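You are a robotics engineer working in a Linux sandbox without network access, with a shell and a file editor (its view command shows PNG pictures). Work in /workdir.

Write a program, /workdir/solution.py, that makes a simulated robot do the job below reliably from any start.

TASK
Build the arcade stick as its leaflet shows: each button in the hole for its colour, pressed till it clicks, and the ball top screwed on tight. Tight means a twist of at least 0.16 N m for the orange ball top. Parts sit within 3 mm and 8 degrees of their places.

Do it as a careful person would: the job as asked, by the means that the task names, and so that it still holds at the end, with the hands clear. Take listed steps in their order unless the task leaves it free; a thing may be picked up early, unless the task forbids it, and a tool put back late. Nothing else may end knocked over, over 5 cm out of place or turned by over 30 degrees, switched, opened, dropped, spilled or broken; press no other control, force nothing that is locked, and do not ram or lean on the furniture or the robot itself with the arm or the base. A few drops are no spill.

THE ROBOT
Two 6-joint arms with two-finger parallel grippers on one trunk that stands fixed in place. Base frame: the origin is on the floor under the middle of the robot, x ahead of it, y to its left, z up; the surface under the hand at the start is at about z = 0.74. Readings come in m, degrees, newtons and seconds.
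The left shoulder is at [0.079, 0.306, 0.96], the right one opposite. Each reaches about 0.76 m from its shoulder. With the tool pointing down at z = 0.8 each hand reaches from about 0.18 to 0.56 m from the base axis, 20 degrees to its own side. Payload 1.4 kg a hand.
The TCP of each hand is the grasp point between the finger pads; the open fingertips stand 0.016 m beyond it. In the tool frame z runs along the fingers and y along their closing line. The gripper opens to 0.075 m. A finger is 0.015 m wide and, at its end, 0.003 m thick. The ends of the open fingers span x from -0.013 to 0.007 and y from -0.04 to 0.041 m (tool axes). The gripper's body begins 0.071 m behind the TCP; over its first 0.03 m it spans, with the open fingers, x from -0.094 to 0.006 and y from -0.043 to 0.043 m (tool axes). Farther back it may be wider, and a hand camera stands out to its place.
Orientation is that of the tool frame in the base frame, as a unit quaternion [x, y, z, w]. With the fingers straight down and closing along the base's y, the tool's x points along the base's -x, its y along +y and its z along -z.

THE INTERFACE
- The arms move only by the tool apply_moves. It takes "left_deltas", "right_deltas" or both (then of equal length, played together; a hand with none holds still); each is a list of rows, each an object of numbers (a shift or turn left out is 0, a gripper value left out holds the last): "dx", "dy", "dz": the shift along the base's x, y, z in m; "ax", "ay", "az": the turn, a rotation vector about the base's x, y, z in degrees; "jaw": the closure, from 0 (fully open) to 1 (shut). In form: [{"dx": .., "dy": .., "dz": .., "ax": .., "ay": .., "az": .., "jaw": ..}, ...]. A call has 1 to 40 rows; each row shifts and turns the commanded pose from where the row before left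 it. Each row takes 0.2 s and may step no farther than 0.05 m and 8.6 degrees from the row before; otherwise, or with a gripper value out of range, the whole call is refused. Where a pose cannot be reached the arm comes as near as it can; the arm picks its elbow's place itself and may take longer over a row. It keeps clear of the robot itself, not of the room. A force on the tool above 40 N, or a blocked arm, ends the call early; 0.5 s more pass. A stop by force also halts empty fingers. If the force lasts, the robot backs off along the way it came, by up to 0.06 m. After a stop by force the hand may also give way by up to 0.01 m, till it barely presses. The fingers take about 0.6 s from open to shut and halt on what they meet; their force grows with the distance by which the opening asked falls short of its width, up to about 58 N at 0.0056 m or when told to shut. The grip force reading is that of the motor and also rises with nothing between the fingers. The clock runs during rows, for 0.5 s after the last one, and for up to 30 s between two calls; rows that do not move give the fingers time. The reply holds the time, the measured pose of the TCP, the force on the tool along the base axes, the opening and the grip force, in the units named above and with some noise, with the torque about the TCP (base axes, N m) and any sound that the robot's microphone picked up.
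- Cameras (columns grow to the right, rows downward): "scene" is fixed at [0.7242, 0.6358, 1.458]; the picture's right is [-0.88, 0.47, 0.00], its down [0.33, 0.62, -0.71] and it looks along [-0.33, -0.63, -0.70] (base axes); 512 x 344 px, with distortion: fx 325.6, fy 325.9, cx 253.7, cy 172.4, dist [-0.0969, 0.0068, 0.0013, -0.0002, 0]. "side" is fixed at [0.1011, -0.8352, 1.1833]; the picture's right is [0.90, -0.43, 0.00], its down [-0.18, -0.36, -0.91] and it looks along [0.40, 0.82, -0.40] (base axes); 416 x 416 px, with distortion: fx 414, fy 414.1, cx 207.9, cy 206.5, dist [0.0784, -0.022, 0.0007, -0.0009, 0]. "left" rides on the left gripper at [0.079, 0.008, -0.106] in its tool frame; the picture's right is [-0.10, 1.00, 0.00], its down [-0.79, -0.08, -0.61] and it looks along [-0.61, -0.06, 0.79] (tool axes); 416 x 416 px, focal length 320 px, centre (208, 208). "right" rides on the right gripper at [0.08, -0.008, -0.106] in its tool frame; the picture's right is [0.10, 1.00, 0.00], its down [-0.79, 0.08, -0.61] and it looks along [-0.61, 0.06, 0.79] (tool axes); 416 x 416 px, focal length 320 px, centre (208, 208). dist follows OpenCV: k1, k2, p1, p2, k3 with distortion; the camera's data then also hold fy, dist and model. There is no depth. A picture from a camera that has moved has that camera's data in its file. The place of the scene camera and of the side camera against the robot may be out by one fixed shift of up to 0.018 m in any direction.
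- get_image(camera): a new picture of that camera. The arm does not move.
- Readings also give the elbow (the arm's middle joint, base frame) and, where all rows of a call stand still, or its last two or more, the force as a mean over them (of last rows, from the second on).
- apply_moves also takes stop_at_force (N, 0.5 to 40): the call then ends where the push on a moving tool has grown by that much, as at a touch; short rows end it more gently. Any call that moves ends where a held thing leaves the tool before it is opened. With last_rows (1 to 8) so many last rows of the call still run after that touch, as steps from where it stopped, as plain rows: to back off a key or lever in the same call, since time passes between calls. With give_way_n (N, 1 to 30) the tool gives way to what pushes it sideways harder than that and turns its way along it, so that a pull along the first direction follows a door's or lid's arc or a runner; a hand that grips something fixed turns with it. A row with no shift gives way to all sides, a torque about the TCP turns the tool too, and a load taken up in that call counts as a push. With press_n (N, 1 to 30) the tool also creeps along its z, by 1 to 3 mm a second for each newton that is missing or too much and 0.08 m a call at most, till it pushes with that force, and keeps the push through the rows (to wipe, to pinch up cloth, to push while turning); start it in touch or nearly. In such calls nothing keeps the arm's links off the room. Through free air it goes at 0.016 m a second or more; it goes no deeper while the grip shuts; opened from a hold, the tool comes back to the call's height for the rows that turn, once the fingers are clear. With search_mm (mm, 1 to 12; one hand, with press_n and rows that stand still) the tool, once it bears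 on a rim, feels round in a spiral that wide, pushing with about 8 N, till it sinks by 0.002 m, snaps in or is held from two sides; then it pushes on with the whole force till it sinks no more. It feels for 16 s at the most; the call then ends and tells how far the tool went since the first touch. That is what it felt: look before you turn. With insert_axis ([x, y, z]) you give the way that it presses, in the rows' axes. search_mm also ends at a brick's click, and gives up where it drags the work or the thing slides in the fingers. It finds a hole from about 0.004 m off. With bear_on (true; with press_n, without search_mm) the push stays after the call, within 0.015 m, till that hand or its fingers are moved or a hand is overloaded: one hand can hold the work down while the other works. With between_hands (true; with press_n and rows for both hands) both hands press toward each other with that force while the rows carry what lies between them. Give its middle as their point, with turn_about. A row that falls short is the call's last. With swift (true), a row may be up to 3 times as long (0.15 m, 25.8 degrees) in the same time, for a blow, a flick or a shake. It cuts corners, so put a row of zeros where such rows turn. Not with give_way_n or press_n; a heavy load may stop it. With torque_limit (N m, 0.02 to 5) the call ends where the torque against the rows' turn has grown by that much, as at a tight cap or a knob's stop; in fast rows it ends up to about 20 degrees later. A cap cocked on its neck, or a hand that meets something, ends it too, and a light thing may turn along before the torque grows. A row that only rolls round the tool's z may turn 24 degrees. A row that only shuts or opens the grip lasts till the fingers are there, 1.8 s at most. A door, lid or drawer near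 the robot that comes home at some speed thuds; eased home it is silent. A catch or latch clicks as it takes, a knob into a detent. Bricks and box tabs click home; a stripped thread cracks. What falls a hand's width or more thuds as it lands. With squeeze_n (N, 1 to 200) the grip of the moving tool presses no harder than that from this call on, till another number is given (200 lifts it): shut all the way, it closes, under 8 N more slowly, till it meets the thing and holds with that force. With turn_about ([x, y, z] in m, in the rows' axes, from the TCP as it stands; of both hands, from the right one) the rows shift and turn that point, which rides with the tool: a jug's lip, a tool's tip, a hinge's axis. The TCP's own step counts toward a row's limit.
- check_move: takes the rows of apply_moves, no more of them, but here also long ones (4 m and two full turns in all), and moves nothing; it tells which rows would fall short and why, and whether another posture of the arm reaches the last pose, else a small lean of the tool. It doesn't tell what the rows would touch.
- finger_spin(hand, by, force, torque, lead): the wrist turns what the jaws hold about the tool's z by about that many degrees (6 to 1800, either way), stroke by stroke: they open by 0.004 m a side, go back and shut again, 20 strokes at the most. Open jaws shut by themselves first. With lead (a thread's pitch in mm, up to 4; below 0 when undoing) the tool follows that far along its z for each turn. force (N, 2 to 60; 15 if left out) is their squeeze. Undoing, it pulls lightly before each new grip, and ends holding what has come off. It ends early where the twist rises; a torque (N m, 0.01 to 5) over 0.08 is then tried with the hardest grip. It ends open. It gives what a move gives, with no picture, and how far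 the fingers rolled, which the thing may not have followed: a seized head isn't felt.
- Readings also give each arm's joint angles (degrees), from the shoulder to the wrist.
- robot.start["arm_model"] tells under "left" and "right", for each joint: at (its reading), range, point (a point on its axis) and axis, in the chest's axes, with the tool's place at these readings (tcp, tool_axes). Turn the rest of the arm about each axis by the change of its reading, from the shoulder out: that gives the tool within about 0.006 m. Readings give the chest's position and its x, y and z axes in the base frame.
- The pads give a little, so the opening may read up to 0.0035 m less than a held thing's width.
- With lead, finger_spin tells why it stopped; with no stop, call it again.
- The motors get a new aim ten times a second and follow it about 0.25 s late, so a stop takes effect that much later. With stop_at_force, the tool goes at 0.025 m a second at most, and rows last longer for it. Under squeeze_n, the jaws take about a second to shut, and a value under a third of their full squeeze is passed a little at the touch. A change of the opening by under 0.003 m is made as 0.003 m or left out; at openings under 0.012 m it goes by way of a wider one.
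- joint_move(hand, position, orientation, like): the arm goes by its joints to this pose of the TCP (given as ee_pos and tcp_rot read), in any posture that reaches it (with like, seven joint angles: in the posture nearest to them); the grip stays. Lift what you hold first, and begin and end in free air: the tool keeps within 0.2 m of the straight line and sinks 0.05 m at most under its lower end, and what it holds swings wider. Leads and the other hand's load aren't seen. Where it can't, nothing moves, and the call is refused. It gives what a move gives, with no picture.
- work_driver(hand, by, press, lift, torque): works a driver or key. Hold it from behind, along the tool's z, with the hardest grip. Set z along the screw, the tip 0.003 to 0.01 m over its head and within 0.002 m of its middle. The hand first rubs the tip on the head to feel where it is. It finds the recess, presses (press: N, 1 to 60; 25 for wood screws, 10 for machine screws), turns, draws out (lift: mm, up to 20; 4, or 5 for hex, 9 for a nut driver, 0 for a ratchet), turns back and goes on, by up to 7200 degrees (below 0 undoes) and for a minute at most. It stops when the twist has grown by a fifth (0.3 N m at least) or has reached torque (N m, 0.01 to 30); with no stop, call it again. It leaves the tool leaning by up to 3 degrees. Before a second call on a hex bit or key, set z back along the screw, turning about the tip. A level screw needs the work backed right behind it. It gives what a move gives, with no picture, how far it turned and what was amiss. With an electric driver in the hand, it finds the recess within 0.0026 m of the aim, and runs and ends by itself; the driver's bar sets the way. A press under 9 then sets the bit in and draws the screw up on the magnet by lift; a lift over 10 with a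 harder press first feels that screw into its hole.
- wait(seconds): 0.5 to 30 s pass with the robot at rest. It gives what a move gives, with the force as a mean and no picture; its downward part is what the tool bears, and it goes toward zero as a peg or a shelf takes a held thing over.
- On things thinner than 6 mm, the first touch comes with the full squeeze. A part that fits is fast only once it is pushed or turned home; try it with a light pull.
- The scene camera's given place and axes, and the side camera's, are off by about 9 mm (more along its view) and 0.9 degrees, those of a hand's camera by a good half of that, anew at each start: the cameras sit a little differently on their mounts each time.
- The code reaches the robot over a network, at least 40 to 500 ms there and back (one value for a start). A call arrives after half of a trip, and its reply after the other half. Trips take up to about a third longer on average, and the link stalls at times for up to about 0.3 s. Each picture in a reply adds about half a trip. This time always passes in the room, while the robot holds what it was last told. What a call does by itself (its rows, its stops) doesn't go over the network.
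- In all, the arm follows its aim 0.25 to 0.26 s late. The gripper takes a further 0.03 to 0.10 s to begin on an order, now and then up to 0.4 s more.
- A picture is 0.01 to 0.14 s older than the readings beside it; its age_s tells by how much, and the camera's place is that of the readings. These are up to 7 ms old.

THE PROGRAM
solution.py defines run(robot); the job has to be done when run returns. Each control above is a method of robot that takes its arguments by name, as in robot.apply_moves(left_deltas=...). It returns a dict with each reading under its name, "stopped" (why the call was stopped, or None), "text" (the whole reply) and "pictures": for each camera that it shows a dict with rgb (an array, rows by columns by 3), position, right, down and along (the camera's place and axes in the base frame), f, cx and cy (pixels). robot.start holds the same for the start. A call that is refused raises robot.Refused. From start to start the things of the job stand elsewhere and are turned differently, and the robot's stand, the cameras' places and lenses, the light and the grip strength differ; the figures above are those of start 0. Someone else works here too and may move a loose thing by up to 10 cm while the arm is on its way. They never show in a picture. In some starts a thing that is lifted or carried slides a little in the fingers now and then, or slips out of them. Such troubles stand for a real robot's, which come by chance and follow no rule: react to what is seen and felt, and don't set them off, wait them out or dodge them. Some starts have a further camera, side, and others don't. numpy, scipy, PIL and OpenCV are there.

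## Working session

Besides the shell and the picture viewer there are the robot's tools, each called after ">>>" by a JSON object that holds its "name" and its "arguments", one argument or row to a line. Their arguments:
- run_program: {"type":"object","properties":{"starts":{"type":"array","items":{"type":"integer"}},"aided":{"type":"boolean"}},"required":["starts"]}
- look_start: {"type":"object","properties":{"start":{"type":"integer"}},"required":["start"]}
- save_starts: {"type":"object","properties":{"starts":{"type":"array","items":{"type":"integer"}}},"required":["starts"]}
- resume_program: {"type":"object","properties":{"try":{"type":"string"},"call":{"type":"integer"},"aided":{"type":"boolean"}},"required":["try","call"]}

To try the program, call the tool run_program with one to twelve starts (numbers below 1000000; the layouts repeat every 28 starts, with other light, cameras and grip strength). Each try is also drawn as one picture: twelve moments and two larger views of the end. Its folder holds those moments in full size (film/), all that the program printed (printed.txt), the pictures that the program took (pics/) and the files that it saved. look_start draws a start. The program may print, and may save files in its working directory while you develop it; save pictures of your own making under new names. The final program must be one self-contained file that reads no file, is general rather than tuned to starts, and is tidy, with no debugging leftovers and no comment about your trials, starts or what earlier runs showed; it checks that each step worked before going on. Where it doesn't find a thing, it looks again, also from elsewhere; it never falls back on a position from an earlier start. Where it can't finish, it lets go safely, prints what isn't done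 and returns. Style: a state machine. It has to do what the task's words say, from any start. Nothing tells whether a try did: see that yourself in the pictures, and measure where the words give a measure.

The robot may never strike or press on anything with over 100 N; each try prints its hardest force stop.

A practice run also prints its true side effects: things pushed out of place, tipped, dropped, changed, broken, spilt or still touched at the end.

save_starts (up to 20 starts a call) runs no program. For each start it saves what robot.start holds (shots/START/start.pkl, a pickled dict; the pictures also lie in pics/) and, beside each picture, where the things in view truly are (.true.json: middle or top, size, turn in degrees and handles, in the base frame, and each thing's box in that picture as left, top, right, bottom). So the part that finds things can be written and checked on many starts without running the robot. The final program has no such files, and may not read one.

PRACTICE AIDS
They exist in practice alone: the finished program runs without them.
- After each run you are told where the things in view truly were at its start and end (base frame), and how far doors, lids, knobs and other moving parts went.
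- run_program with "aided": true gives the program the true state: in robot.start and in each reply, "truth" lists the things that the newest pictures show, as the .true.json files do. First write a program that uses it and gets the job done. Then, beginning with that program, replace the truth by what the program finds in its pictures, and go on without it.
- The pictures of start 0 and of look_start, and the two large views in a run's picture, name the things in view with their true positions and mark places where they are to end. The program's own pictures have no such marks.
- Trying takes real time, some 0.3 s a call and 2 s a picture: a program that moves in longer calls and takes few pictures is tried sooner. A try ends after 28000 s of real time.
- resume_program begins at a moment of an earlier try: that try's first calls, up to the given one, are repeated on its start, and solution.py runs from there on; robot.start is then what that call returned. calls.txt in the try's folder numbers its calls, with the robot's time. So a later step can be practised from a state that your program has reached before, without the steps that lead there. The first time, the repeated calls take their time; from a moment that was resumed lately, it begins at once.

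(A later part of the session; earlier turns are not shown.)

```bash
cd /workdir && cat runs/016_start0/printed.txt | head -150; cat e7.py; cat lab.py; cat lb.sh
```

```text
cal left [1.3 1.4 1.1 1.7 0.7 2.  2.5 1.6] [-0.1  0.1 -0.1  1.7 -0.7 -4. ]
52 32.3 31.4 0.71 | 52 28.6 28.0 0.34 | 52 23.6 22.7 0.45 | 52 20.9 20.3 0.41 | 52 16.7 16.1 0.56 | 52 15.5 15.7 1.27 | 52 14.9 15.5 2.54 | 52 13.6 15.3 2.48 | 
62 37.9 60.9 0.37 | 62 35.9 58.9 -0.1 | 62 31.2 54.2 0.77 | 62 26.7 49.7 0.25 | 62 23.2 46.3 0.39 | 62 18.1 40.8 0.31 | 62 13.9 36.4 0.23 | 62 11.3 34.3 0.38 | 
72 37.9 83.4 0.37 | 72 33.5 78.4 -0.02 | 72 27.9 72.8 0.27 | 72 23.5 68.4 0.55 | 72 19.8 64.4 0.19 | 72 16.7 61.4 0.19 | 72 15.3 60.6 1.52 | 72 14.9 60.7 2.58 | 
59 yellow button lean 45 w 32.0 inside [-0.5  0.   9.2] [0.54, 0.52, 0.45]
63 off [ 0. -0.] s0.47/1.7 | True calls 2 [-1.5 -0.1 -7.7] truth [-1. -0. -8.] 1
70 off [-0.  0.] s0.42/1.4 | True calls 2 [-0.7  0.3 -6.7] truth [-1. -0. -8.] 1
77 off [0. 0.] s0.42/1.6 | True calls 2 [ 1.   1.6 -5.2] truth [-1. -0. -7.] 1
84 off [1.  0.1] s0.43/1.5 | True calls 2 [-0.1  1.1 -5.6] truth [-1. -0. -7.] 1
91 off [ 0.4 -0.9] s0.39/1.8 | True calls 2 [-0.3  0.6 -6.7] truth [-1. -0. -7.] 1
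98 off [ 1.7 -1. ] s0.42/1.2 | True calls 2 [-0.8  0.3 -6.9] truth [-1. -0. -7.] 1
105 off [-1.6 -1.3] s0.41/1.7 | True calls 2 [-0.5  0.6 -4.7] truth [-1. -0. -5.] 2
112 off [-0.2 -2. ] s0.47/1.6 | True calls 2 [-1.2  1.1 -7.9] truth [-1. -0. -8.] 1
119 off [-2.9 -0.8] s0.41/1.4 | True calls 4 [-0.5  0.2 -3.3] truth [-1. -0. -5.] 2
128 off [ 2.8 -1.1] s0.41/1.3 | True calls 2 [-1.2  0.2 -4.8] truth [-1. -0. -5.] 1
135 off [ 1.7 -3.6] s0.40/1.4 | True calls 3 [-0.5  0.8 -8.2] truth [-1. -0. -8.] 1
143 off [0. 0.] s0.40/1.4 | False calls 4 [-2.8  1.6  0.1] truth [-3.  1.  0.] 2
161 shaft cover lean 40 w 13.0 inside [-8.3  0.   9.1] [0.75, 0.74, 0.67]
164 off [0. 0.] s0.27/2.0 | True calls 2 [-2.6  3.  35.7] | True calls 2 [-3.3  2.  28.9] truth [-2.  1. 32.] 1
173 off [0. 0.] s0.27/2.2 | True calls 2 [-2.9  2.7 37. ] | False calls 4 [-2.9  2.7 29.3] truth [-1.  1. 31.] 1
184 off [ 0. -0.] s0.58/3.2 | True calls 2 [-10.2  11.2  28.4] | True calls 2 [-10.4   9.4  20.2] truth [-17.  10.  23.] 7
193 off [0.4 0.9] s0.59/0.7 | True calls 2 [-10.6  10.2  29.4] | True calls 2 [-9.7 10.  21.5] truth [-17.  12.  23.] 7
202 off [ 1.3 -1.5] s0.60/0.8 | True calls 2 [-9.1  6.6 31.3] | True calls 2 [-2.9  4.9 27.7] truth [-10.   7.  30.] 9
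211 off [-1.9 -0.5] s0.62/0.9 | True calls 2 [-12.9   8.6  29.9] | True calls 2 [-13.    8.8  19.8] truth [-19.  11.  22.] 7
220 off [-0.9  2.9] s0.61/0.8 | True calls 2 [-11.8  11.5  29.7] | True calls 2 [-13.2  12.1  18.2] truth [-20.  14.  20.] 6
229 off [-2.7  1.4] s0.58/0.9 | True calls 2 [-13.4  10.6  29.7] | True calls 2 [-14.3  11.   20. ] truth [-21.  13.  22.] 6
238 off [0. 0.] s0.59/0.9 | True calls 2 [-11.5   9.6  30.8] | True calls 2 [-11.3   9.5  21.4] truth [-17.  12.  24.] 7
truth [-13.  10.  -1.] 0
257 dust washer lean 25 w 37.8 inside [-7.8  0.  13.1] [0.74, 0.77, 0.76]
260 off [0. 0.] s0.58/2.8 | False calls 4 [-3.3  4.1 31.2] truth [-4.  3. 32.] 1
269 off [ 0. -0.] s0.59/2.7 | False calls 4 [-3.9  3.7 30.8] truth [-4.  2. 32.] 1
278 off [ 0. -0.] s0.59/2.8 | False calls 4 [-3.6  3.5 30.8] truth [-4.  3. 32.] 2
287 off [-0.7 -0.7] s0.55/3.0 | False calls 4 [-4.5  2.9 30.8] truth [-5.  2. 32.] 1
296 off [-0.7  0.7] s0.63/3.1 | False calls 4 [-4.3  3.3 31. ] truth [-4.  3. 32.] 1
305 off [ 2. -0.] s0.59/3.1 | False calls 4 [-2.5  2.9 30.9] truth [-3.  2. 31.] 1
314 off [ 2.  -0.2] s0.59/3.1 | False calls 4 [-3.5  3.9 31.3] truth [-4.  2. 32.] 1
323 off [-1.2 -2.8] s0.64/3.1 | False calls 4 [-5.2  1.3 31.4] truth [-5.  1. 32.] 1
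332 off [-1.7 -2.5] s0.62/3.1 | False calls 4 [-5.8  0.4 31.7] truth [-5.  1. 32.] 1
341 off [ 0. -0.] s0.59/3.1 | False calls 4 [-4.1  3.  31. ] truth [-4.  3. 32.] 2
truth [-1.  1. -0.] 0
362 palm rest lean 20 w 39.4 inside [-27.   -0.   20.3] [0.71, 0.68, 0.68]
366 off [-0.  0.] s0.73/1.7 | True calls 3 [-8.   5.5  2.8] truth [-8. 11.  7.] 1
374 off [0. 0.] s0.72/1.9 | True calls 2 [-8.5  4.8  2.8] truth [-10.   9.   7.] 0
381 off [-0.2 -1. ] s0.73/1.9 | False calls 4 [-7.5  4.3  3.1] truth [-8. 10.  7.] 1
390 off [-2.  -0.3] s0.74/1.8 | True calls 2 [-10.1   4.8   2.5] truth [-11.  10.   7.] 1
397 off [-1.1  2.8] s0.73/1.8 | True calls 2 [-9.6  7.7  2.5] truth [-11.  12.   7.] 1
404 off [-0.  0.] s0.74/1.7 | True calls 4 [-7.2  6.   2.3] truth [-8. 10.  7.] 1
truth [-17.  15.   2.] 17
def experiment(L):
    B = L.bench; H = L.hands['left']; arm = H.arm; L.hands['right'].park(); L.calibrate(H)
    # size of the camera's collider
    for pitch in (52, 62, 72):
        T = lambda z: tool_pose([0.06 + 0.68 * np.cos(0.3), 0.3 + 0.68 * np.sin(0.3), 0.74 + z], 0.3, pitch * DEG)
        z0 = max(0.036 - (T(0) @ arm.mount())[2, 3] + 0.74, 0.03); H.travel(T(z0 + 0.02)); arm.descend(T(z0))
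        for k in range(8):
            arm.rows([[0, 0, -0.002, 0, 0, 0]] * 2 + [np.zeros(6)] * 2); print(pitch, mm(arm.camera(arm.q)[2, 3] - 0.74), mm(arm.pose[2, 3] - 0.74), L.link.state['left_mean force'][2], end=' | ')
        H.rise(UP, 0.08); print()
    rng = np.random.default_rng(0)
    def fetch(step):
        part = min((p for p in B.loose if p.name == step.name), key=lambda p: length(p.guess.pose[:3, 3] - arm.chain.base))
        tr = plan_transfer([arm], step, part.guess.pose, step.seat(B.case, step.release), [], B.solids(part))
        H.take(part, tr.take); g = invert(tr.bring) @ step.seat(B.case, step.release)
        print(L.n(), step.name, 'lean %.0f' % (180 - tilt_of(tr.take) / DEG), 'w', mm(arm.opening), 'inside', mm(carry(H.part.guess.pose, step.shape.middle[None])[0]), [round(f['score'], 2) for f in FITS[-3:]])
        return tr
    def trials(step, tr, offs):
        top = step.rims[0]
        for k, r in enumerate(offs):
            H.travel(shift(z=top + 0.025 - step.release) @ tr.bring); arm.descend(shift(z=top + 0.012 - step.release) @ tr.bring)
            inside, case = H.aim(step); off = r * MM * np.exp(1j * rng.uniform(0, 6.3)); at = H.seating(step, inside, shift(off.real, off.imag) @ case)
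            o = '%d off %s s%.2f/%.1f' % (L.n(), mm([off.real, off.imag]), FITS[-1]['score'], FITS[-1]['surprise'])
            for rim in step.rims:
                n = L.n(); ok = H.feel_in(at, rim); d = (arm.pose @ inside)[:3, 3] - step.seat(case, 0)[:3, 3]
                o += ' | %s calls %d %s' % (ok, L.n() - n, mm(d))
                if not ok: break
            H.look(); print(o, L.rel(step))
            if k < len(offs) - 1: arm.go(at(top + 0.015), stride=0.004)
        return at
    st = STEPS[3]; tr = fetch(st); at = trials(st, tr, [0, 0, 0, 1, 1, 2, 2, 2, 3, 3, 4, 0]); arm.descend(at(st.release)); H.let_go(UP); B.fitted.append(st)
    st = STEPS[10]; tr = fetch(st); at = trials(st, tr, [0, 0, 0, 1, 2, 2, 3, 3, 0]); arm.descend(at(st.release)); H.let_go(UP); B.fitted.append(st); H.look(); print(L.rel(st))
    st = STEPS[11]; tr = fetch(st); at = trials(st, tr, [0, 0, 0, 1, 1, 2, 2, 3, 3, 0]); arm.descend(at(st.release)); H.let_go(UP); B.fitted.append(st); H.look(); print(L.rel(st))
    st = STEPS[13]; tr = fetch(st); at = trials(st, tr, [0, 0, 1, 2, 3, 0]); H.let_go(UP); H.look(); print(L.rel(st))

import pickle, time
np.set_printoptions(precision=2, suppress=True, linewidth=170)
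mm = lambda d: (np.array(d) * 1e3).round(1)
class Logged:
    def __init__(s, robot): s.r = robot; s.start = robot.start; s.Refused = robot.Refused; s.log = [('start', None, robot.start)]
    def __getattr__(s, n):
        def f(**k):
            r = getattr(s.r, n)(**k); s.log.append((n, k, r)); return r
        return f
    def dump(s): pickle.dump(s.log, open('log.pkl', 'wb'))
def name_of(t):
    n = t['name']
    return n.replace('small ', '').replace('arcade ', '') if 'button' in n else next((k for k in ('shaft cover', 'dust washer', 'ball top', 'palm rest') if k in n), None)
SHAPE_OF = {st.name: st.shape for st in STEPS}
FITS = []
_fit_part = fit_part
def fit_part(view, shape, guess, draws=30):
    f = _fit_part(view, shape, guess, draws)
    FITS.append(dict(i=len(LAB.robot.log) - 1, pose=view.pose, tool=view.tool, opening=view.opening, name=next(k for k, v in SHAPE_OF.items() if v is shape), guess=(guess.pose, guess.doubt), fit=f.pose, seen=f.seen, score=f.score, surprise=f.surprise)); return f
class Lab:
    def __init__(s, robot):
        global LAB; LAB = s
        s.robot = Logged(robot); s.link = Link(s.robot); s.arms = {h: Arm(s.link, h) for h in SIDES}; s.bench = Bench(); s.hands = {h: Hand(a, s.bench) for h, a in s.arms.items()}
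        s.T = {}; s.upd(); c = s.T['grey arcade stick case'][0]; s.bench.case = shift(*c['centre'][:2], 0.796) @ turn('z', c['yaw'] * DEG)
        s.bench.others = [block(np.eye(4), (-0.2, -0.4, 0.7), (0.16, 0.4, 0.77))]
        for t in s.link.state['truth']:
            n = name_of(t)
            if n: s.bench.loose.append(Part(n, SHAPE_OF[n], s.guess(t)))
    def guess(s, t):
        sh = SHAPE_OF[name_of(t)]
        return Guess(shift(*t['centre'][:2], t['foot_top_z'][0]) @ turn('z', t['yaw'] * DEG), columns(2 * MM, 2 * MM, 0.3 * MM, 0, 0, DEG * (sh is REST)))
    def upd(s):
        d = {}
        for t in s.link.state['truth']: d.setdefault(t['name'], []).append(t)
        s.T.update(d)
    def tr(s, name, near):
        s.upd(); L = [t for v in s.T.values() for t in v if name_of(t) == name]
        return min(L, key=lambda t: length(np.array(t['centre'][:2]) - near[:2]))
    def pic(s, c): s.link.call('get_image', camera=c); s.upd()
    def calibrate(s, hand, n=7):
        arm = hand.arm; B = s.bench; case0 = B.case
        rng = np.random.default_rng(0); N = 1500; mid = carry(B.case, np.array([[0.0, 0.015, 0]]))[0]
        az = bearing(mid - arm.chain.base)
        P = tool_pose(np.zeros(3), az + rng.uniform(-80, 80, N) * DEG, rng.uniform(-25, 35, N) * DEG) @ turn('x', rng.uniform(-15, 15, N) * DEG)
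        cam = P @ arm.mount(); aim = unit(cam[:, :3, 2] - 0.3 * cam[:, :3, 1])
        P[:, :3, 3] = mid + rng.normal(size=(N, 3)) * [.04, .04, 0] - aim * rng.uniform(0.2, 0.3, (N, 1)) - cam[:, :3, 3]
        q = arm.joints_for(P); q = q[arm.slack(q) > 4 * DEG]; q = q[clearance(arm, q, hand_balls(arm, 0.075), B.solids(), 0.04) > 0.035]
        ch = [q[length(q - q.mean(0)).argmin()]]
        while len(ch) < n: ch.append(q[np.min([length((q - c) * [3, 2, 2, 1, 1.5, 0.7]) for c in ch], 0).argmax()])
        V = []; sp = np.r_[1e-5, 1e-5, 1e-6, 1e-6, 1e-6, 1 * DEG if not hasattr(s, 'once') else 1e-5]; s.once = 1
        for c in ch:
            hand.travel(arm.true_pose(c), 0.075); v = hand.look(); V.append(v); g = sight_case(v, Guess(B.case, np.diag(sp)))
            if g: arm.sightings.append(g); B.case = arm.calibrate(case0, sp)
        arm.finger_fit = fit_fingers(arm, V); B.case = arm.calibrate(case0, sp)
        print('cal', arm.side, arm.misfits.round(1), (arm.errors[OFFSETS] / DEG).round(1))
    def n(s): return len(s.robot.log) - 1
    def show(s, arm, tag=''):
        st = s.link.state; txt = [l.split('; the commanded')[0] for l in st['text'].split('\n') if not l.startswith(('clock','left_','right_','chest')) and 'joints allow' not in l]
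        print(s.n(), tag, 'p', mm(arm.pose[:3, 3]), 'F', arm.read('wrist_force'), 'Tz', arm.read('ft_torque')[2], 'w', round(arm.opening * 1e3, 1), arm.read('grip_force'), '|', ' '.join(txt)[:260])
    def rel(s, step):
        to = step.seat(s.bench.case, 0)[:3, 3]; t = s.tr(step.name, to); d = (np.array(t['centre']) - to - step.shape.height / 2 * UP) * 1e3
        return 'truth %s %d' % (d.round(), t['tilt'])
    def dump(s): s.robot.dump(); pickle.dump(FITS, open('fits.pkl', 'wb'))
def run(robot):
    L = Lab(robot)
    try: experiment(L)
    finally: L.dump()
cd /workdir; cat src/m[0-5]*.py lab.py $1 > solution.py && python3 -c "import solution"
```

```bash
cd /workdir && cat src/m0_head.py src/m1_arm.py
```

```text
"""Builds the arcade stick as its leaflet shows.

The program is a state machine (see Builder). It finds the case, calibrates the arms against
the rings printed on it, surveys the table for the parts, and then fits them in the leaflet's
order. Every part is measured before it is taken, in the hand, and once more where it sits.
Lengths are in metres and angles in radians, unless a name or a factor says otherwise.
"""
import itertools
from dataclasses import dataclass, field

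import cv2
import numpy as np
from scipy.spatial.transform import Rotation

MM = 1e-3
DEG = np.pi / 180
UP = np.array([0.0, 0.0, 1.0])
SIDES = ('left', 'right')

# The case, in its own frame: origin in the middle of its top, x toward the buttons and
# y toward the stripes.
TABLE = 0.74
CASE_HALF = np.array([150, 100]) * MM
CASE_HEIGHT = 56 * MM
STICK = np.array([-95, 15]) * MM
SMALL_HOLES = np.array([(-125, 77), (-60, 77)]) * MM
BIG_HOLES = np.array([(-5, 22), (36, 34), (77, 34), (118, 26),
                      (-5, -20), (36, -8), (77, -8), (118, -16)]) * MM
PEGS = np.array([(-80, -74), (80, -74)]) * MM
RINGS = ([(c, 15.55 * MM) for c in SMALL_HOLES] + [(c, 18.55 * MM) for c in BIG_HOLES]
         + [(STICK, 33.65 * MM)])
STRIPES = np.array([(-30, 141, 90.3, 5), (-20, 141, 81, 3.5)]) * MM   # x from, x to, y, width


# ---------------------------------------------------------------------------------------------
# Rigid transforms, as (stacks of) 4 x 4 matrices

def rigid(rotation, position):
    rotation, position = np.asarray(rotation, float), np.asarray(position, float)
    pose = np.zeros(np.broadcast_shapes(rotation.shape[:-2], position.shape[:-1]) + (4, 4))
    pose[..., :3, :3], pose[..., :3, 3], pose[..., 3, 3] = rotation, position, 1
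    return pose


def shift(x=0.0, y=0.0, z=0.0):
    return rigid(np.eye(3), np.stack(np.broadcast_arrays(x, y, z), -1))


def turn(axis, angle):
    """A turn about the axis 'x', 'y' or 'z'."""
    i, j = {'x': (1, 2), 'y': (2, 0), 'z': (0, 1)}[axis]
    pose = np.tile(np.eye(4), np.shape(angle) + (1, 1))
    pose[..., i, i] = pose[..., j, j] = np.cos(angle)
    pose[..., j, i], pose[..., i, j] = np.sin(angle), -np.sin(angle)
    return pose


def invert(pose):
    back = np.swapaxes(pose[..., :3, :3], -1, -2)
    return rigid(back, -(back @ pose[..., :3, 3:])[..., 0])


def carry(pose, points):
    """Points (n x 3) taken along by a pose, or by each of a stack of poses."""
    return points @ np.swapaxes(pose[..., :3, :3], -1, -2) + pose[..., None, :3, 3]


def displaced(pose, step):
    """The pose, shifted by step[:3] and turned about its own origin by step[3:] (base axes)."""
    step = np.asarray(step, float)
    spin = Rotation.from_rotvec(step[..., 3:].reshape(-1, 3)).as_matrix()
    spin = spin.reshape(step.shape[:-1] + (3, 3))
    return rigid(spin @ pose[..., :3, :3], pose[..., :3, 3] + step[..., :3])


def step_between(start, end):
    """The step for which displaced(start, step) is end."""
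    spin = end[..., :3, :3] @ np.swapaxes(start[..., :3, :3], -1, -2)
    angles = Rotation.from_matrix(spin.reshape(-1, 3, 3)).as_rotvec()
    return np.concatenate([end[..., :3, 3] - start[..., :3, 3],
                           angles.reshape(spin.shape[:-1])], -1)


def length(vectors):
    return np.linalg.norm(vectors, axis=-1)


def unit(vectors):
    return vectors / (length(vectors)[..., None] + 1e-12)


def tilt_of(pose):
    """The angle between a pose's z and the vertical."""
    return np.arccos(np.clip(pose[..., 2, 2], -1, 1))


def bearing(vector):
    return np.arctan2(vector[..., 1], vector[..., 0])


def wrap(angle):
    return (angle + np.pi) % (2 * np.pi) - np.pi


def cross_matrix(v):
    return np.array([[0, -v[2], v[1]], [v[2], 0, -v[0]], [-v[1], v[0], 0]])


def transfer(source, target):
    """Maps a step about the point source to the same motion as a step about the point target."""
    matrix = np.eye(6)
    matrix[:3, 3:] = -cross_matrix(np.asarray(target) - source)
    return matrix


def columns(*spreads):
    """Steps (as columns) along and about the base's axes, one for each spread that is not zero."""
    return np.diag(spreads)[:, np.nonzero(spreads)[0]]


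@dataclass
class Guess:
    """A pose, with the steps (as columns; one standard deviation each) by which it may be off."""
    pose: np.ndarray
    doubt: np.ndarray

    def carried(self, pose):
        return Guess(pose @ self.pose, np.kron(np.eye(2), pose[:3, :3]) @ self.doubt)

    def widened(self, *doubts):
        vectors, values, _ = np.linalg.svd(np.hstack((self.doubt,) + doubts), full_matrices=False)
        return Guess(self.pose, (vectors * values)[:, values > 1e-7])


FINGERS_DOWN = turn('y', np.pi)


def tool_pose(position, heading, pitch):
    """The tool, with its fingers leaning by pitch from straight down toward the heading."""
    return rigid(np.eye(3), position) @ turn('z', heading) @ turn('y', -pitch) @ FINGERS_DOWN


@dataclass
class Solid:
    """A box (three half sizes) or a drum along z (radius, half height) round its pose's origin."""
    pose: np.ndarray
    half: tuple

    def distance(self, points):
        local = abs((points - self.pose[:3, 3]) @ self.pose[:3, :3])
        if len(self.half) == 2:
            local = np.stack([np.hypot(local[..., 0], local[..., 1]), local[..., 2]], -1)
        beyond = local - self.half
        return length(np.maximum(beyond, 0)) + np.minimum(beyond.max(-1), 0)

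    def corners(self):
        if len(self.half) == 3:
            return carry(self.pose, box_corners(np.negative(self.half), self.half))
        return carry(self.pose, np.vstack([circle(self.half[0], z * self.half[1], 16) for z in (-1, 1)]))


def box_corners(low, high):
    return np.array(list(itertools.product(*zip(low, high))), float)


def circle(radius, height, count):
    angle = np.linspace(0, 2 * np.pi, count, endpoint=False)
    return np.c_[radius * np.cos(angle), radius * np.sin(angle), np.full(count, height)]


def drum(pose, radius, low, high):
    return Solid(pose @ shift(z=(low + high) / 2), (radius, (high - low) / 2))


def block(pose, low, high):
    low, high = np.array(low), np.array(high)
    return Solid(pose @ shift(*(low + high) / 2), tuple((high - low) / 2))


# ---------------------------------------------------------------------------------------------
# The arms: kinematics, calibration and motion

class Chain:
    """The nominal kinematics of an arm. Points in the arm's plane are complex: reach + i height."""

    def __init__(self, start, side):
        model = start['arm_model'][side]
        joints = [0, 1, 3, 4, 5, 6]
        chest = rigid(np.transpose(start['chest axes']), start['chest position'])
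        points = carry(chest, np.array(model['point'])[joints])
        sense = np.array([-np.sign(model['axis'][0][2]), 1, 1, 1, 1, 1])
        at = np.array(model['at'])[joints] * sense * DEG
        axis = chest[:3, :3] @ model['axis'][5]
        wrist = points[4] + axis * ((points[5] - points[4]) @ axis)
        self.limits = np.sort(np.array(model['range'])[joints].T * sense * DEG, axis=0)
        self.base = points[0] * [1, 1, 0]
        flat = carry(turn('z', at[0]), np.vstack([points[1:4], wrist]) - self.base) @ [1, 0, 1j]
        self.shoulder = flat[0]
        self.links = np.diff(flat) * np.exp(1j * np.cumsum(at[1:4]))
        self.first_pose = chest @ rigid(np.transpose(model['tool_axes']), model['tcp'])
        self.hand = -carry(invert(self.first_pose), wrist[None])[0]

    def flat_joints(self, q):
        """The elbow, the forearm's end and the wrist's middle in the arm's plane."""
        return self.shoulder + np.cumsum(self.links * np.exp(-1j * np.cumsum(q[..., 1:4], -1)), -1)

    def joint_places(self, q):
        flat, heading = self.flat_joints(q), -q[..., :1]
        return self.base + np.stack([flat.real * np.cos(heading), flat.real * np.sin(heading),
                                     flat.imag], -1)

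    def forward(self, q):
        return (rigid(np.eye(3), self.joint_places(q)[..., 2, :]) @ turn('z', -q[..., 0])
                @ turn('y', q[..., 1:4].sum(-1) - np.pi) @ turn('x', q[..., 4] - np.pi / 2)
                @ turn('z', q[..., 5]) @ FINGERS_DOWN @ shift(*self.hand))

    def inverse(self, pose):
        """The joint angles for a pose; out of reach, those of the stretched arm."""
        wrist = pose[..., :3, 3] - pose[..., :3, :3] @ self.hand - self.base
        q1 = -np.arctan2(wrist[..., 1], wrist[..., 0])
        m = turn('z', q1) @ pose @ FINGERS_DOWN
        total = np.arctan2(m[..., 0, 2], m[..., 2, 2]) + np.pi
        q5 = np.pi / 2 - np.arcsin(np.clip(m[..., 1, 2], -1, 1))
        q6 = np.arctan2(m[..., 1, 0], m[..., 1, 1])
        upper, fore, last = self.links
        span = length(wrist[..., :2]) + 1j * wrist[..., 2] - last * np.exp(-1j * total)
        span = span - self.shoulder
        bend = (abs(span) ** 2 - abs(upper) ** 2 - abs(fore) ** 2) / (2 * abs(upper * fore))
        q3 = np.angle(fore / upper) + np.arccos(np.clip(bend, -1, 1))
        q2 = np.angle((upper + fore * np.exp(-1j * q3)) / span)
        return np.stack([q1, q2, q3, total - q2 - q3, q5, q6], -1)

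    def slack(self, q):
        """How far the joints are from their limits, and the elbow from being nearly straight."""
        to_limits = np.minimum(q - self.limits[0], self.limits[1] - q).min(-1)
        bend = q[..., 2] - np.angle(self.links[1] / self.links[0])
        return np.minimum(to_limits, (bend - 14 * DEG) / 2)

    def gravity(self, q):
        """Rough torques (N m) of the arm's weight on its joints 2 to 5."""
        elbow, forearm, wrist = np.moveaxis(self.flat_joints(q).real, -1, 0)
        lean, roll = q[..., 1:4].sum(-1), q[..., 4]
        hand = wrist + 0.069 * np.sin(lean) * np.sin(roll)
        joints = [self.shoulder.real, elbow, forearm]
        masses = [(1.0, (joints[0] + elbow) / 2), (0.9, (elbow + forearm) / 2),
                  (0.4, (forearm + wrist) / 2), (1.05, hand)]
        torques = [sum(m * (r - joints[k]) for m, r in masses[k:]) for k in range(3)]
        return 9.81 * np.stack(torques + [-1.05 * 0.069 * np.cos(lean) * np.cos(roll)], -1)


# What lies between an arm's readings and its true pose: a step of its base, offsets of its six
# joints, the give of joints 2 to 5 per N m, and a step of its camera on the tool.
BASE, OFFSETS, GIVE, MOUNT = slice(0, 6), slice(6, 12), slice(12, 16), slice(16, 22)
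ERROR_MEAN = np.r_[0, 0, 0, 0, -0.9 * DEG, 0, np.zeros(6),
                   np.array([0.05, 0.02, 0.33, 0.65]) * DEG, np.zeros(6)]
ERROR_SPREAD = np.r_[[4 * MM] * 3, np.array([0.25, 0.4, 0.4]) * DEG,
                     np.array([0.4, 0.5, 0.4, 3.3, 1.8, 3.0, 0.02, 0.04, 0.12, 0.15]) * DEG,
                     [5 * MM] * 3, [0.5 * DEG] * 3]
UNMODELLED = np.r_[[0.4 * MM] * 3, [0.07 * DEG] * 3]
BACKLASH = 0.1 * DEG
STIFFNESS = np.array([80, 80, 80, 10, 10, 10])   # of the joints' servos, N m per radian


class Arm:
    """One arm. Poses are true ones unless they are called readings."""

    def __init__(self, link, side):
        self.link, self.side = link, side
        self.chain = Chain(link.state, side)
        self.given_mount = invert(self.chain.first_pose) @ camera_pose(link.state['pictures'][side])
        self.pivot = tool_pose(self.chain.base + [0.29, 0, 0.8], 0, 0)
        self.errors, self.error_spread = ERROR_MEAN.copy(), np.diag(ERROR_SPREAD)
        self.sightings, self.finger_fit = [], None
        self.command, self.in_step = self.reading, False

    # -- the error model

    def bent(self, q, errors):
        give = errors[..., GIVE] * self.chain.gravity(q)
        return q + errors[..., OFFSETS] + np.pad(give, [(0, 0)] * (give.ndim - 1) + [(1, 1)])

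    def base_pose(self, errors):
        """The arm's base, which is set so that the tool is about right at the pivot."""
        there = self.chain.forward(self.bent(self.chain.inverse(self.pivot), errors))
        return (displaced(rigid(np.eye(3), self.pivot[:3, 3]), errors[..., BASE])
                @ rigid(np.eye(3), -there[..., :3, 3]))

    def true_pose(self, q, errors=None):
        errors = self.errors if errors is None else errors
        return self.base_pose(errors) @ self.chain.forward(self.bent(q, errors))

    def joints_for(self, pose):
        """The joint readings at which the tool truly has the pose."""
        wanted = self.chain.inverse(invert(self.base_pose(self.errors)) @ pose)
        q = wanted - self.errors[OFFSETS]
        for _ in range(2):
            q = q + wanted - self.bent(q, self.errors)
        return q

    def slack(self, q):
        bend = self.bent(q, self.errors)[..., 2] - np.angle(self.chain.links[1] / self.chain.links[0])
        return np.minimum(self.chain.slack(q), (bend - 10 * DEG) / 2)

    def mount(self, errors=None):
        return displaced(self.given_mount, (self.errors if errors is None else errors)[..., MOUNT])

    def camera(self, q, errors=None):
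        return self.true_pose(q, errors) @ self.mount(errors)

    def play(self, q):
        """Steps of the camera (as columns) that the error model cannot foresee."""
        camera, tool = self.camera(q)[:3, 3], self.true_pose(q)[:3, 3]
        return np.c_[transfer(tool, camera) * UNMODELLED,
                     transfer(self.chain.base, camera)[:, 5] * BACKLASH]

    def doubt(self, q):
        """Steps of the camera (as columns) that span all that is unknown about its pose."""
        trials = self.camera(q, self.errors + 0.1 * self.error_spread.T)
        return np.c_[10 * step_between(self.camera(q), trials).T, self.play(q)]

    def calibrate(self, case, case_spread):
        """Fits the errors to the sightings of the case and of the fingers; returns the case's pose."""
        q = np.array([s.q for s in self.sightings])
        seen = case @ np.array([s.camera for s in self.sightings])
        weights = np.array([np.linalg.inv(np.linalg.cholesky(s.noise)) for s in self.sightings])
        spread = np.r_[ERROR_SPREAD, case_spread]
        mean = np.r_[ERROR_MEAN, np.zeros(6)]

        def misfits(x):
            x = x * spread + mean
            moved = displaced(case, x[:, None, 22:]) @ invert(case) @ seen
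            steps = step_between(moved, self.camera(q, x[:, None, :22]))
            steps = (weights @ steps[..., None])[..., 0]
            if self.finger_fit is None:
                return steps
            mount, weight = self.finger_fit
            fingers = step_between(mount, self.mount(x[:, :22])) @ weight.T
            return np.concatenate([steps, fingers[:, None]], 1)

        x = np.zeros(len(mean))
        for tolerance in (1e4, 1e4, 100, 30, 30, 30):
            trials = misfits(x + 1e-3 * np.eye(len(x) + 1, len(x), -1))
            trust = 1 / np.sqrt(1 + (trials[0] ** 2).sum(-1, keepdims=True) / tolerance)
            slope = ((trials[1:] - trials[0]) * trust / 1e-3).reshape(len(x), -1)
            information = slope @ slope.T + np.eye(len(x))
            x = x - np.linalg.solve(information, slope @ (trials[0] * trust).ravel() + x)
        self.errors = (x * spread + mean)[:22]
        self.error_spread = ERROR_SPREAD[:, None] * np.linalg.cholesky(
            np.linalg.inv(information)[:22, :22])
        self.misfits = length(trials[0])
        return displaced(case, x[22:] * case_spread)

    # -- readings

    def read(self, name):
        return self.link.state[f'{self.side}_{name}']

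    @property
    def reading(self):
        return rigid(Rotation.from_quat(self.read('tcp_rot')).as_matrix(), self.read('ee_pos'))

    @property
    def q(self):
        return self.chain.inverse(self.reading)

    @property
    def pose(self):
        return self.true_pose(self.q)

    @property
    def opening(self):
        return self.read('gripper_width')

    # -- motion

    def rows(self, steps, opening=None, **options):
        """Plays steps of the commanded pose; returns why they were stopped, if they were."""
        rows = [dict(zip(('dx', 'dy', 'dz', 'ax', 'ay', 'az'), (step / ROW_UNITS).tolist()))
                for step in np.array(steps)]
        if opening is not None:
            rows[0]['jaw'] = float(np.clip(1 - opening / FULL_OPENING, 0, 1))
        for first in range(0, len(rows), 40):
            reply = self.link.call('apply_moves', **{f'{self.side}_deltas': rows[first:first + 40]},
                                   **options)
            if reply['stopped']:
                self.command, self.in_step = self.reading, False
                return reply['stopped']
        for step in steps:
            self.command = displaced(self.command, step)
        return None

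    def get_in_step(self):
        """In free air, makes the robot's commanded pose and the one kept here the same again."""
        if not self.in_step:
            self.command = self.reading
            self.link.call('joint_move', hand=self.side, position=self.read('ee_pos'),
                           orientation=self.read('tcp_rot'), like=self.read('joint angles'))
            self.in_step = True

    def follow(self, path, stride=40 * MM, swing=7 * DEG, **options):
        """Goes through the joint readings of the path."""
        steps, last = [], self.command
        for pose in self.chain.forward(np.atleast_2d(path)):
            step = step_between(last, pose)
            count = int(max(length(step[:3]) / stride, length(step[3:]) / swing)) + 1
            steps += [step / count] * count
            last = pose
        return self.rows(steps, **options)

    def go(self, pose, **options):
        """Commands a pose nearby; friction leaves the tool a little short of it."""
        return self.follow(self.joints_for(pose), **options)

    def descend(self, pose, **options):
        """Goes on down slowly, sideways first. The tool keeps its lag, so it ends at the pose."""
        step = step_between(self.reading, self.chain.forward(self.joints_for(pose)))
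        count = max(int(abs(step[2]) / (2.5 * MM)), 1) + 1
        level = step * [1, 1, 0, 1, 1, 1]
        early = min(count, int(max(length(level[:3]) / (2 * MM), length(level[3:]) / DEG)) + 1)
        return self.rows([(step - level) / count + level * (k < early) / early for k in range(count)],
                         **options)

    def bear(self, poses, forces, **options):
        """Goes through poses at which the tool is held up, and pushes there with the forces."""
        q = self.joints_for(poses)
        nudged = self.chain.forward(q[:, None] + 1e-4 * np.eye(6))[..., :3, 3]
        levers = (nudged - self.chain.forward(q)[:, None, :3, 3]) / 1e-4
        torques = (levers @ np.asarray(forces)[..., None])[..., 0]
        return self.follow(q + torques / STIFFNESS, **options)

    def grip(self, opening, **options):
        """Works the fingers where the tool is, with no pull left in the joints."""
        lag = step_between(self.command, self.reading)
        count = int(max(length(lag[:3]) / (30 * MM), length(lag[3:]) / (7 * DEG))) + 1
        self.rows([lag / count] * count)
        return self.rows([np.zeros(6)], opening=opening, **options)


ROW_UNITS = np.array([1, 1, 1, DEG, DEG, DEG])
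FULL_OPENING = 75 * MM


class Link:
    """The robot, with its newest readings and what its microphone has picked up."""

    def __init__(self, robot):
        self.robot, self.state, self.sounds = robot, dict(robot.start), []

    def call(self, name, **arguments):
        reply = getattr(self.robot, name)(**arguments)
        self.state.update(reply)
        if reply.get('heard'):
            self.sounds.append(str(reply['heard']))
        return reply
```

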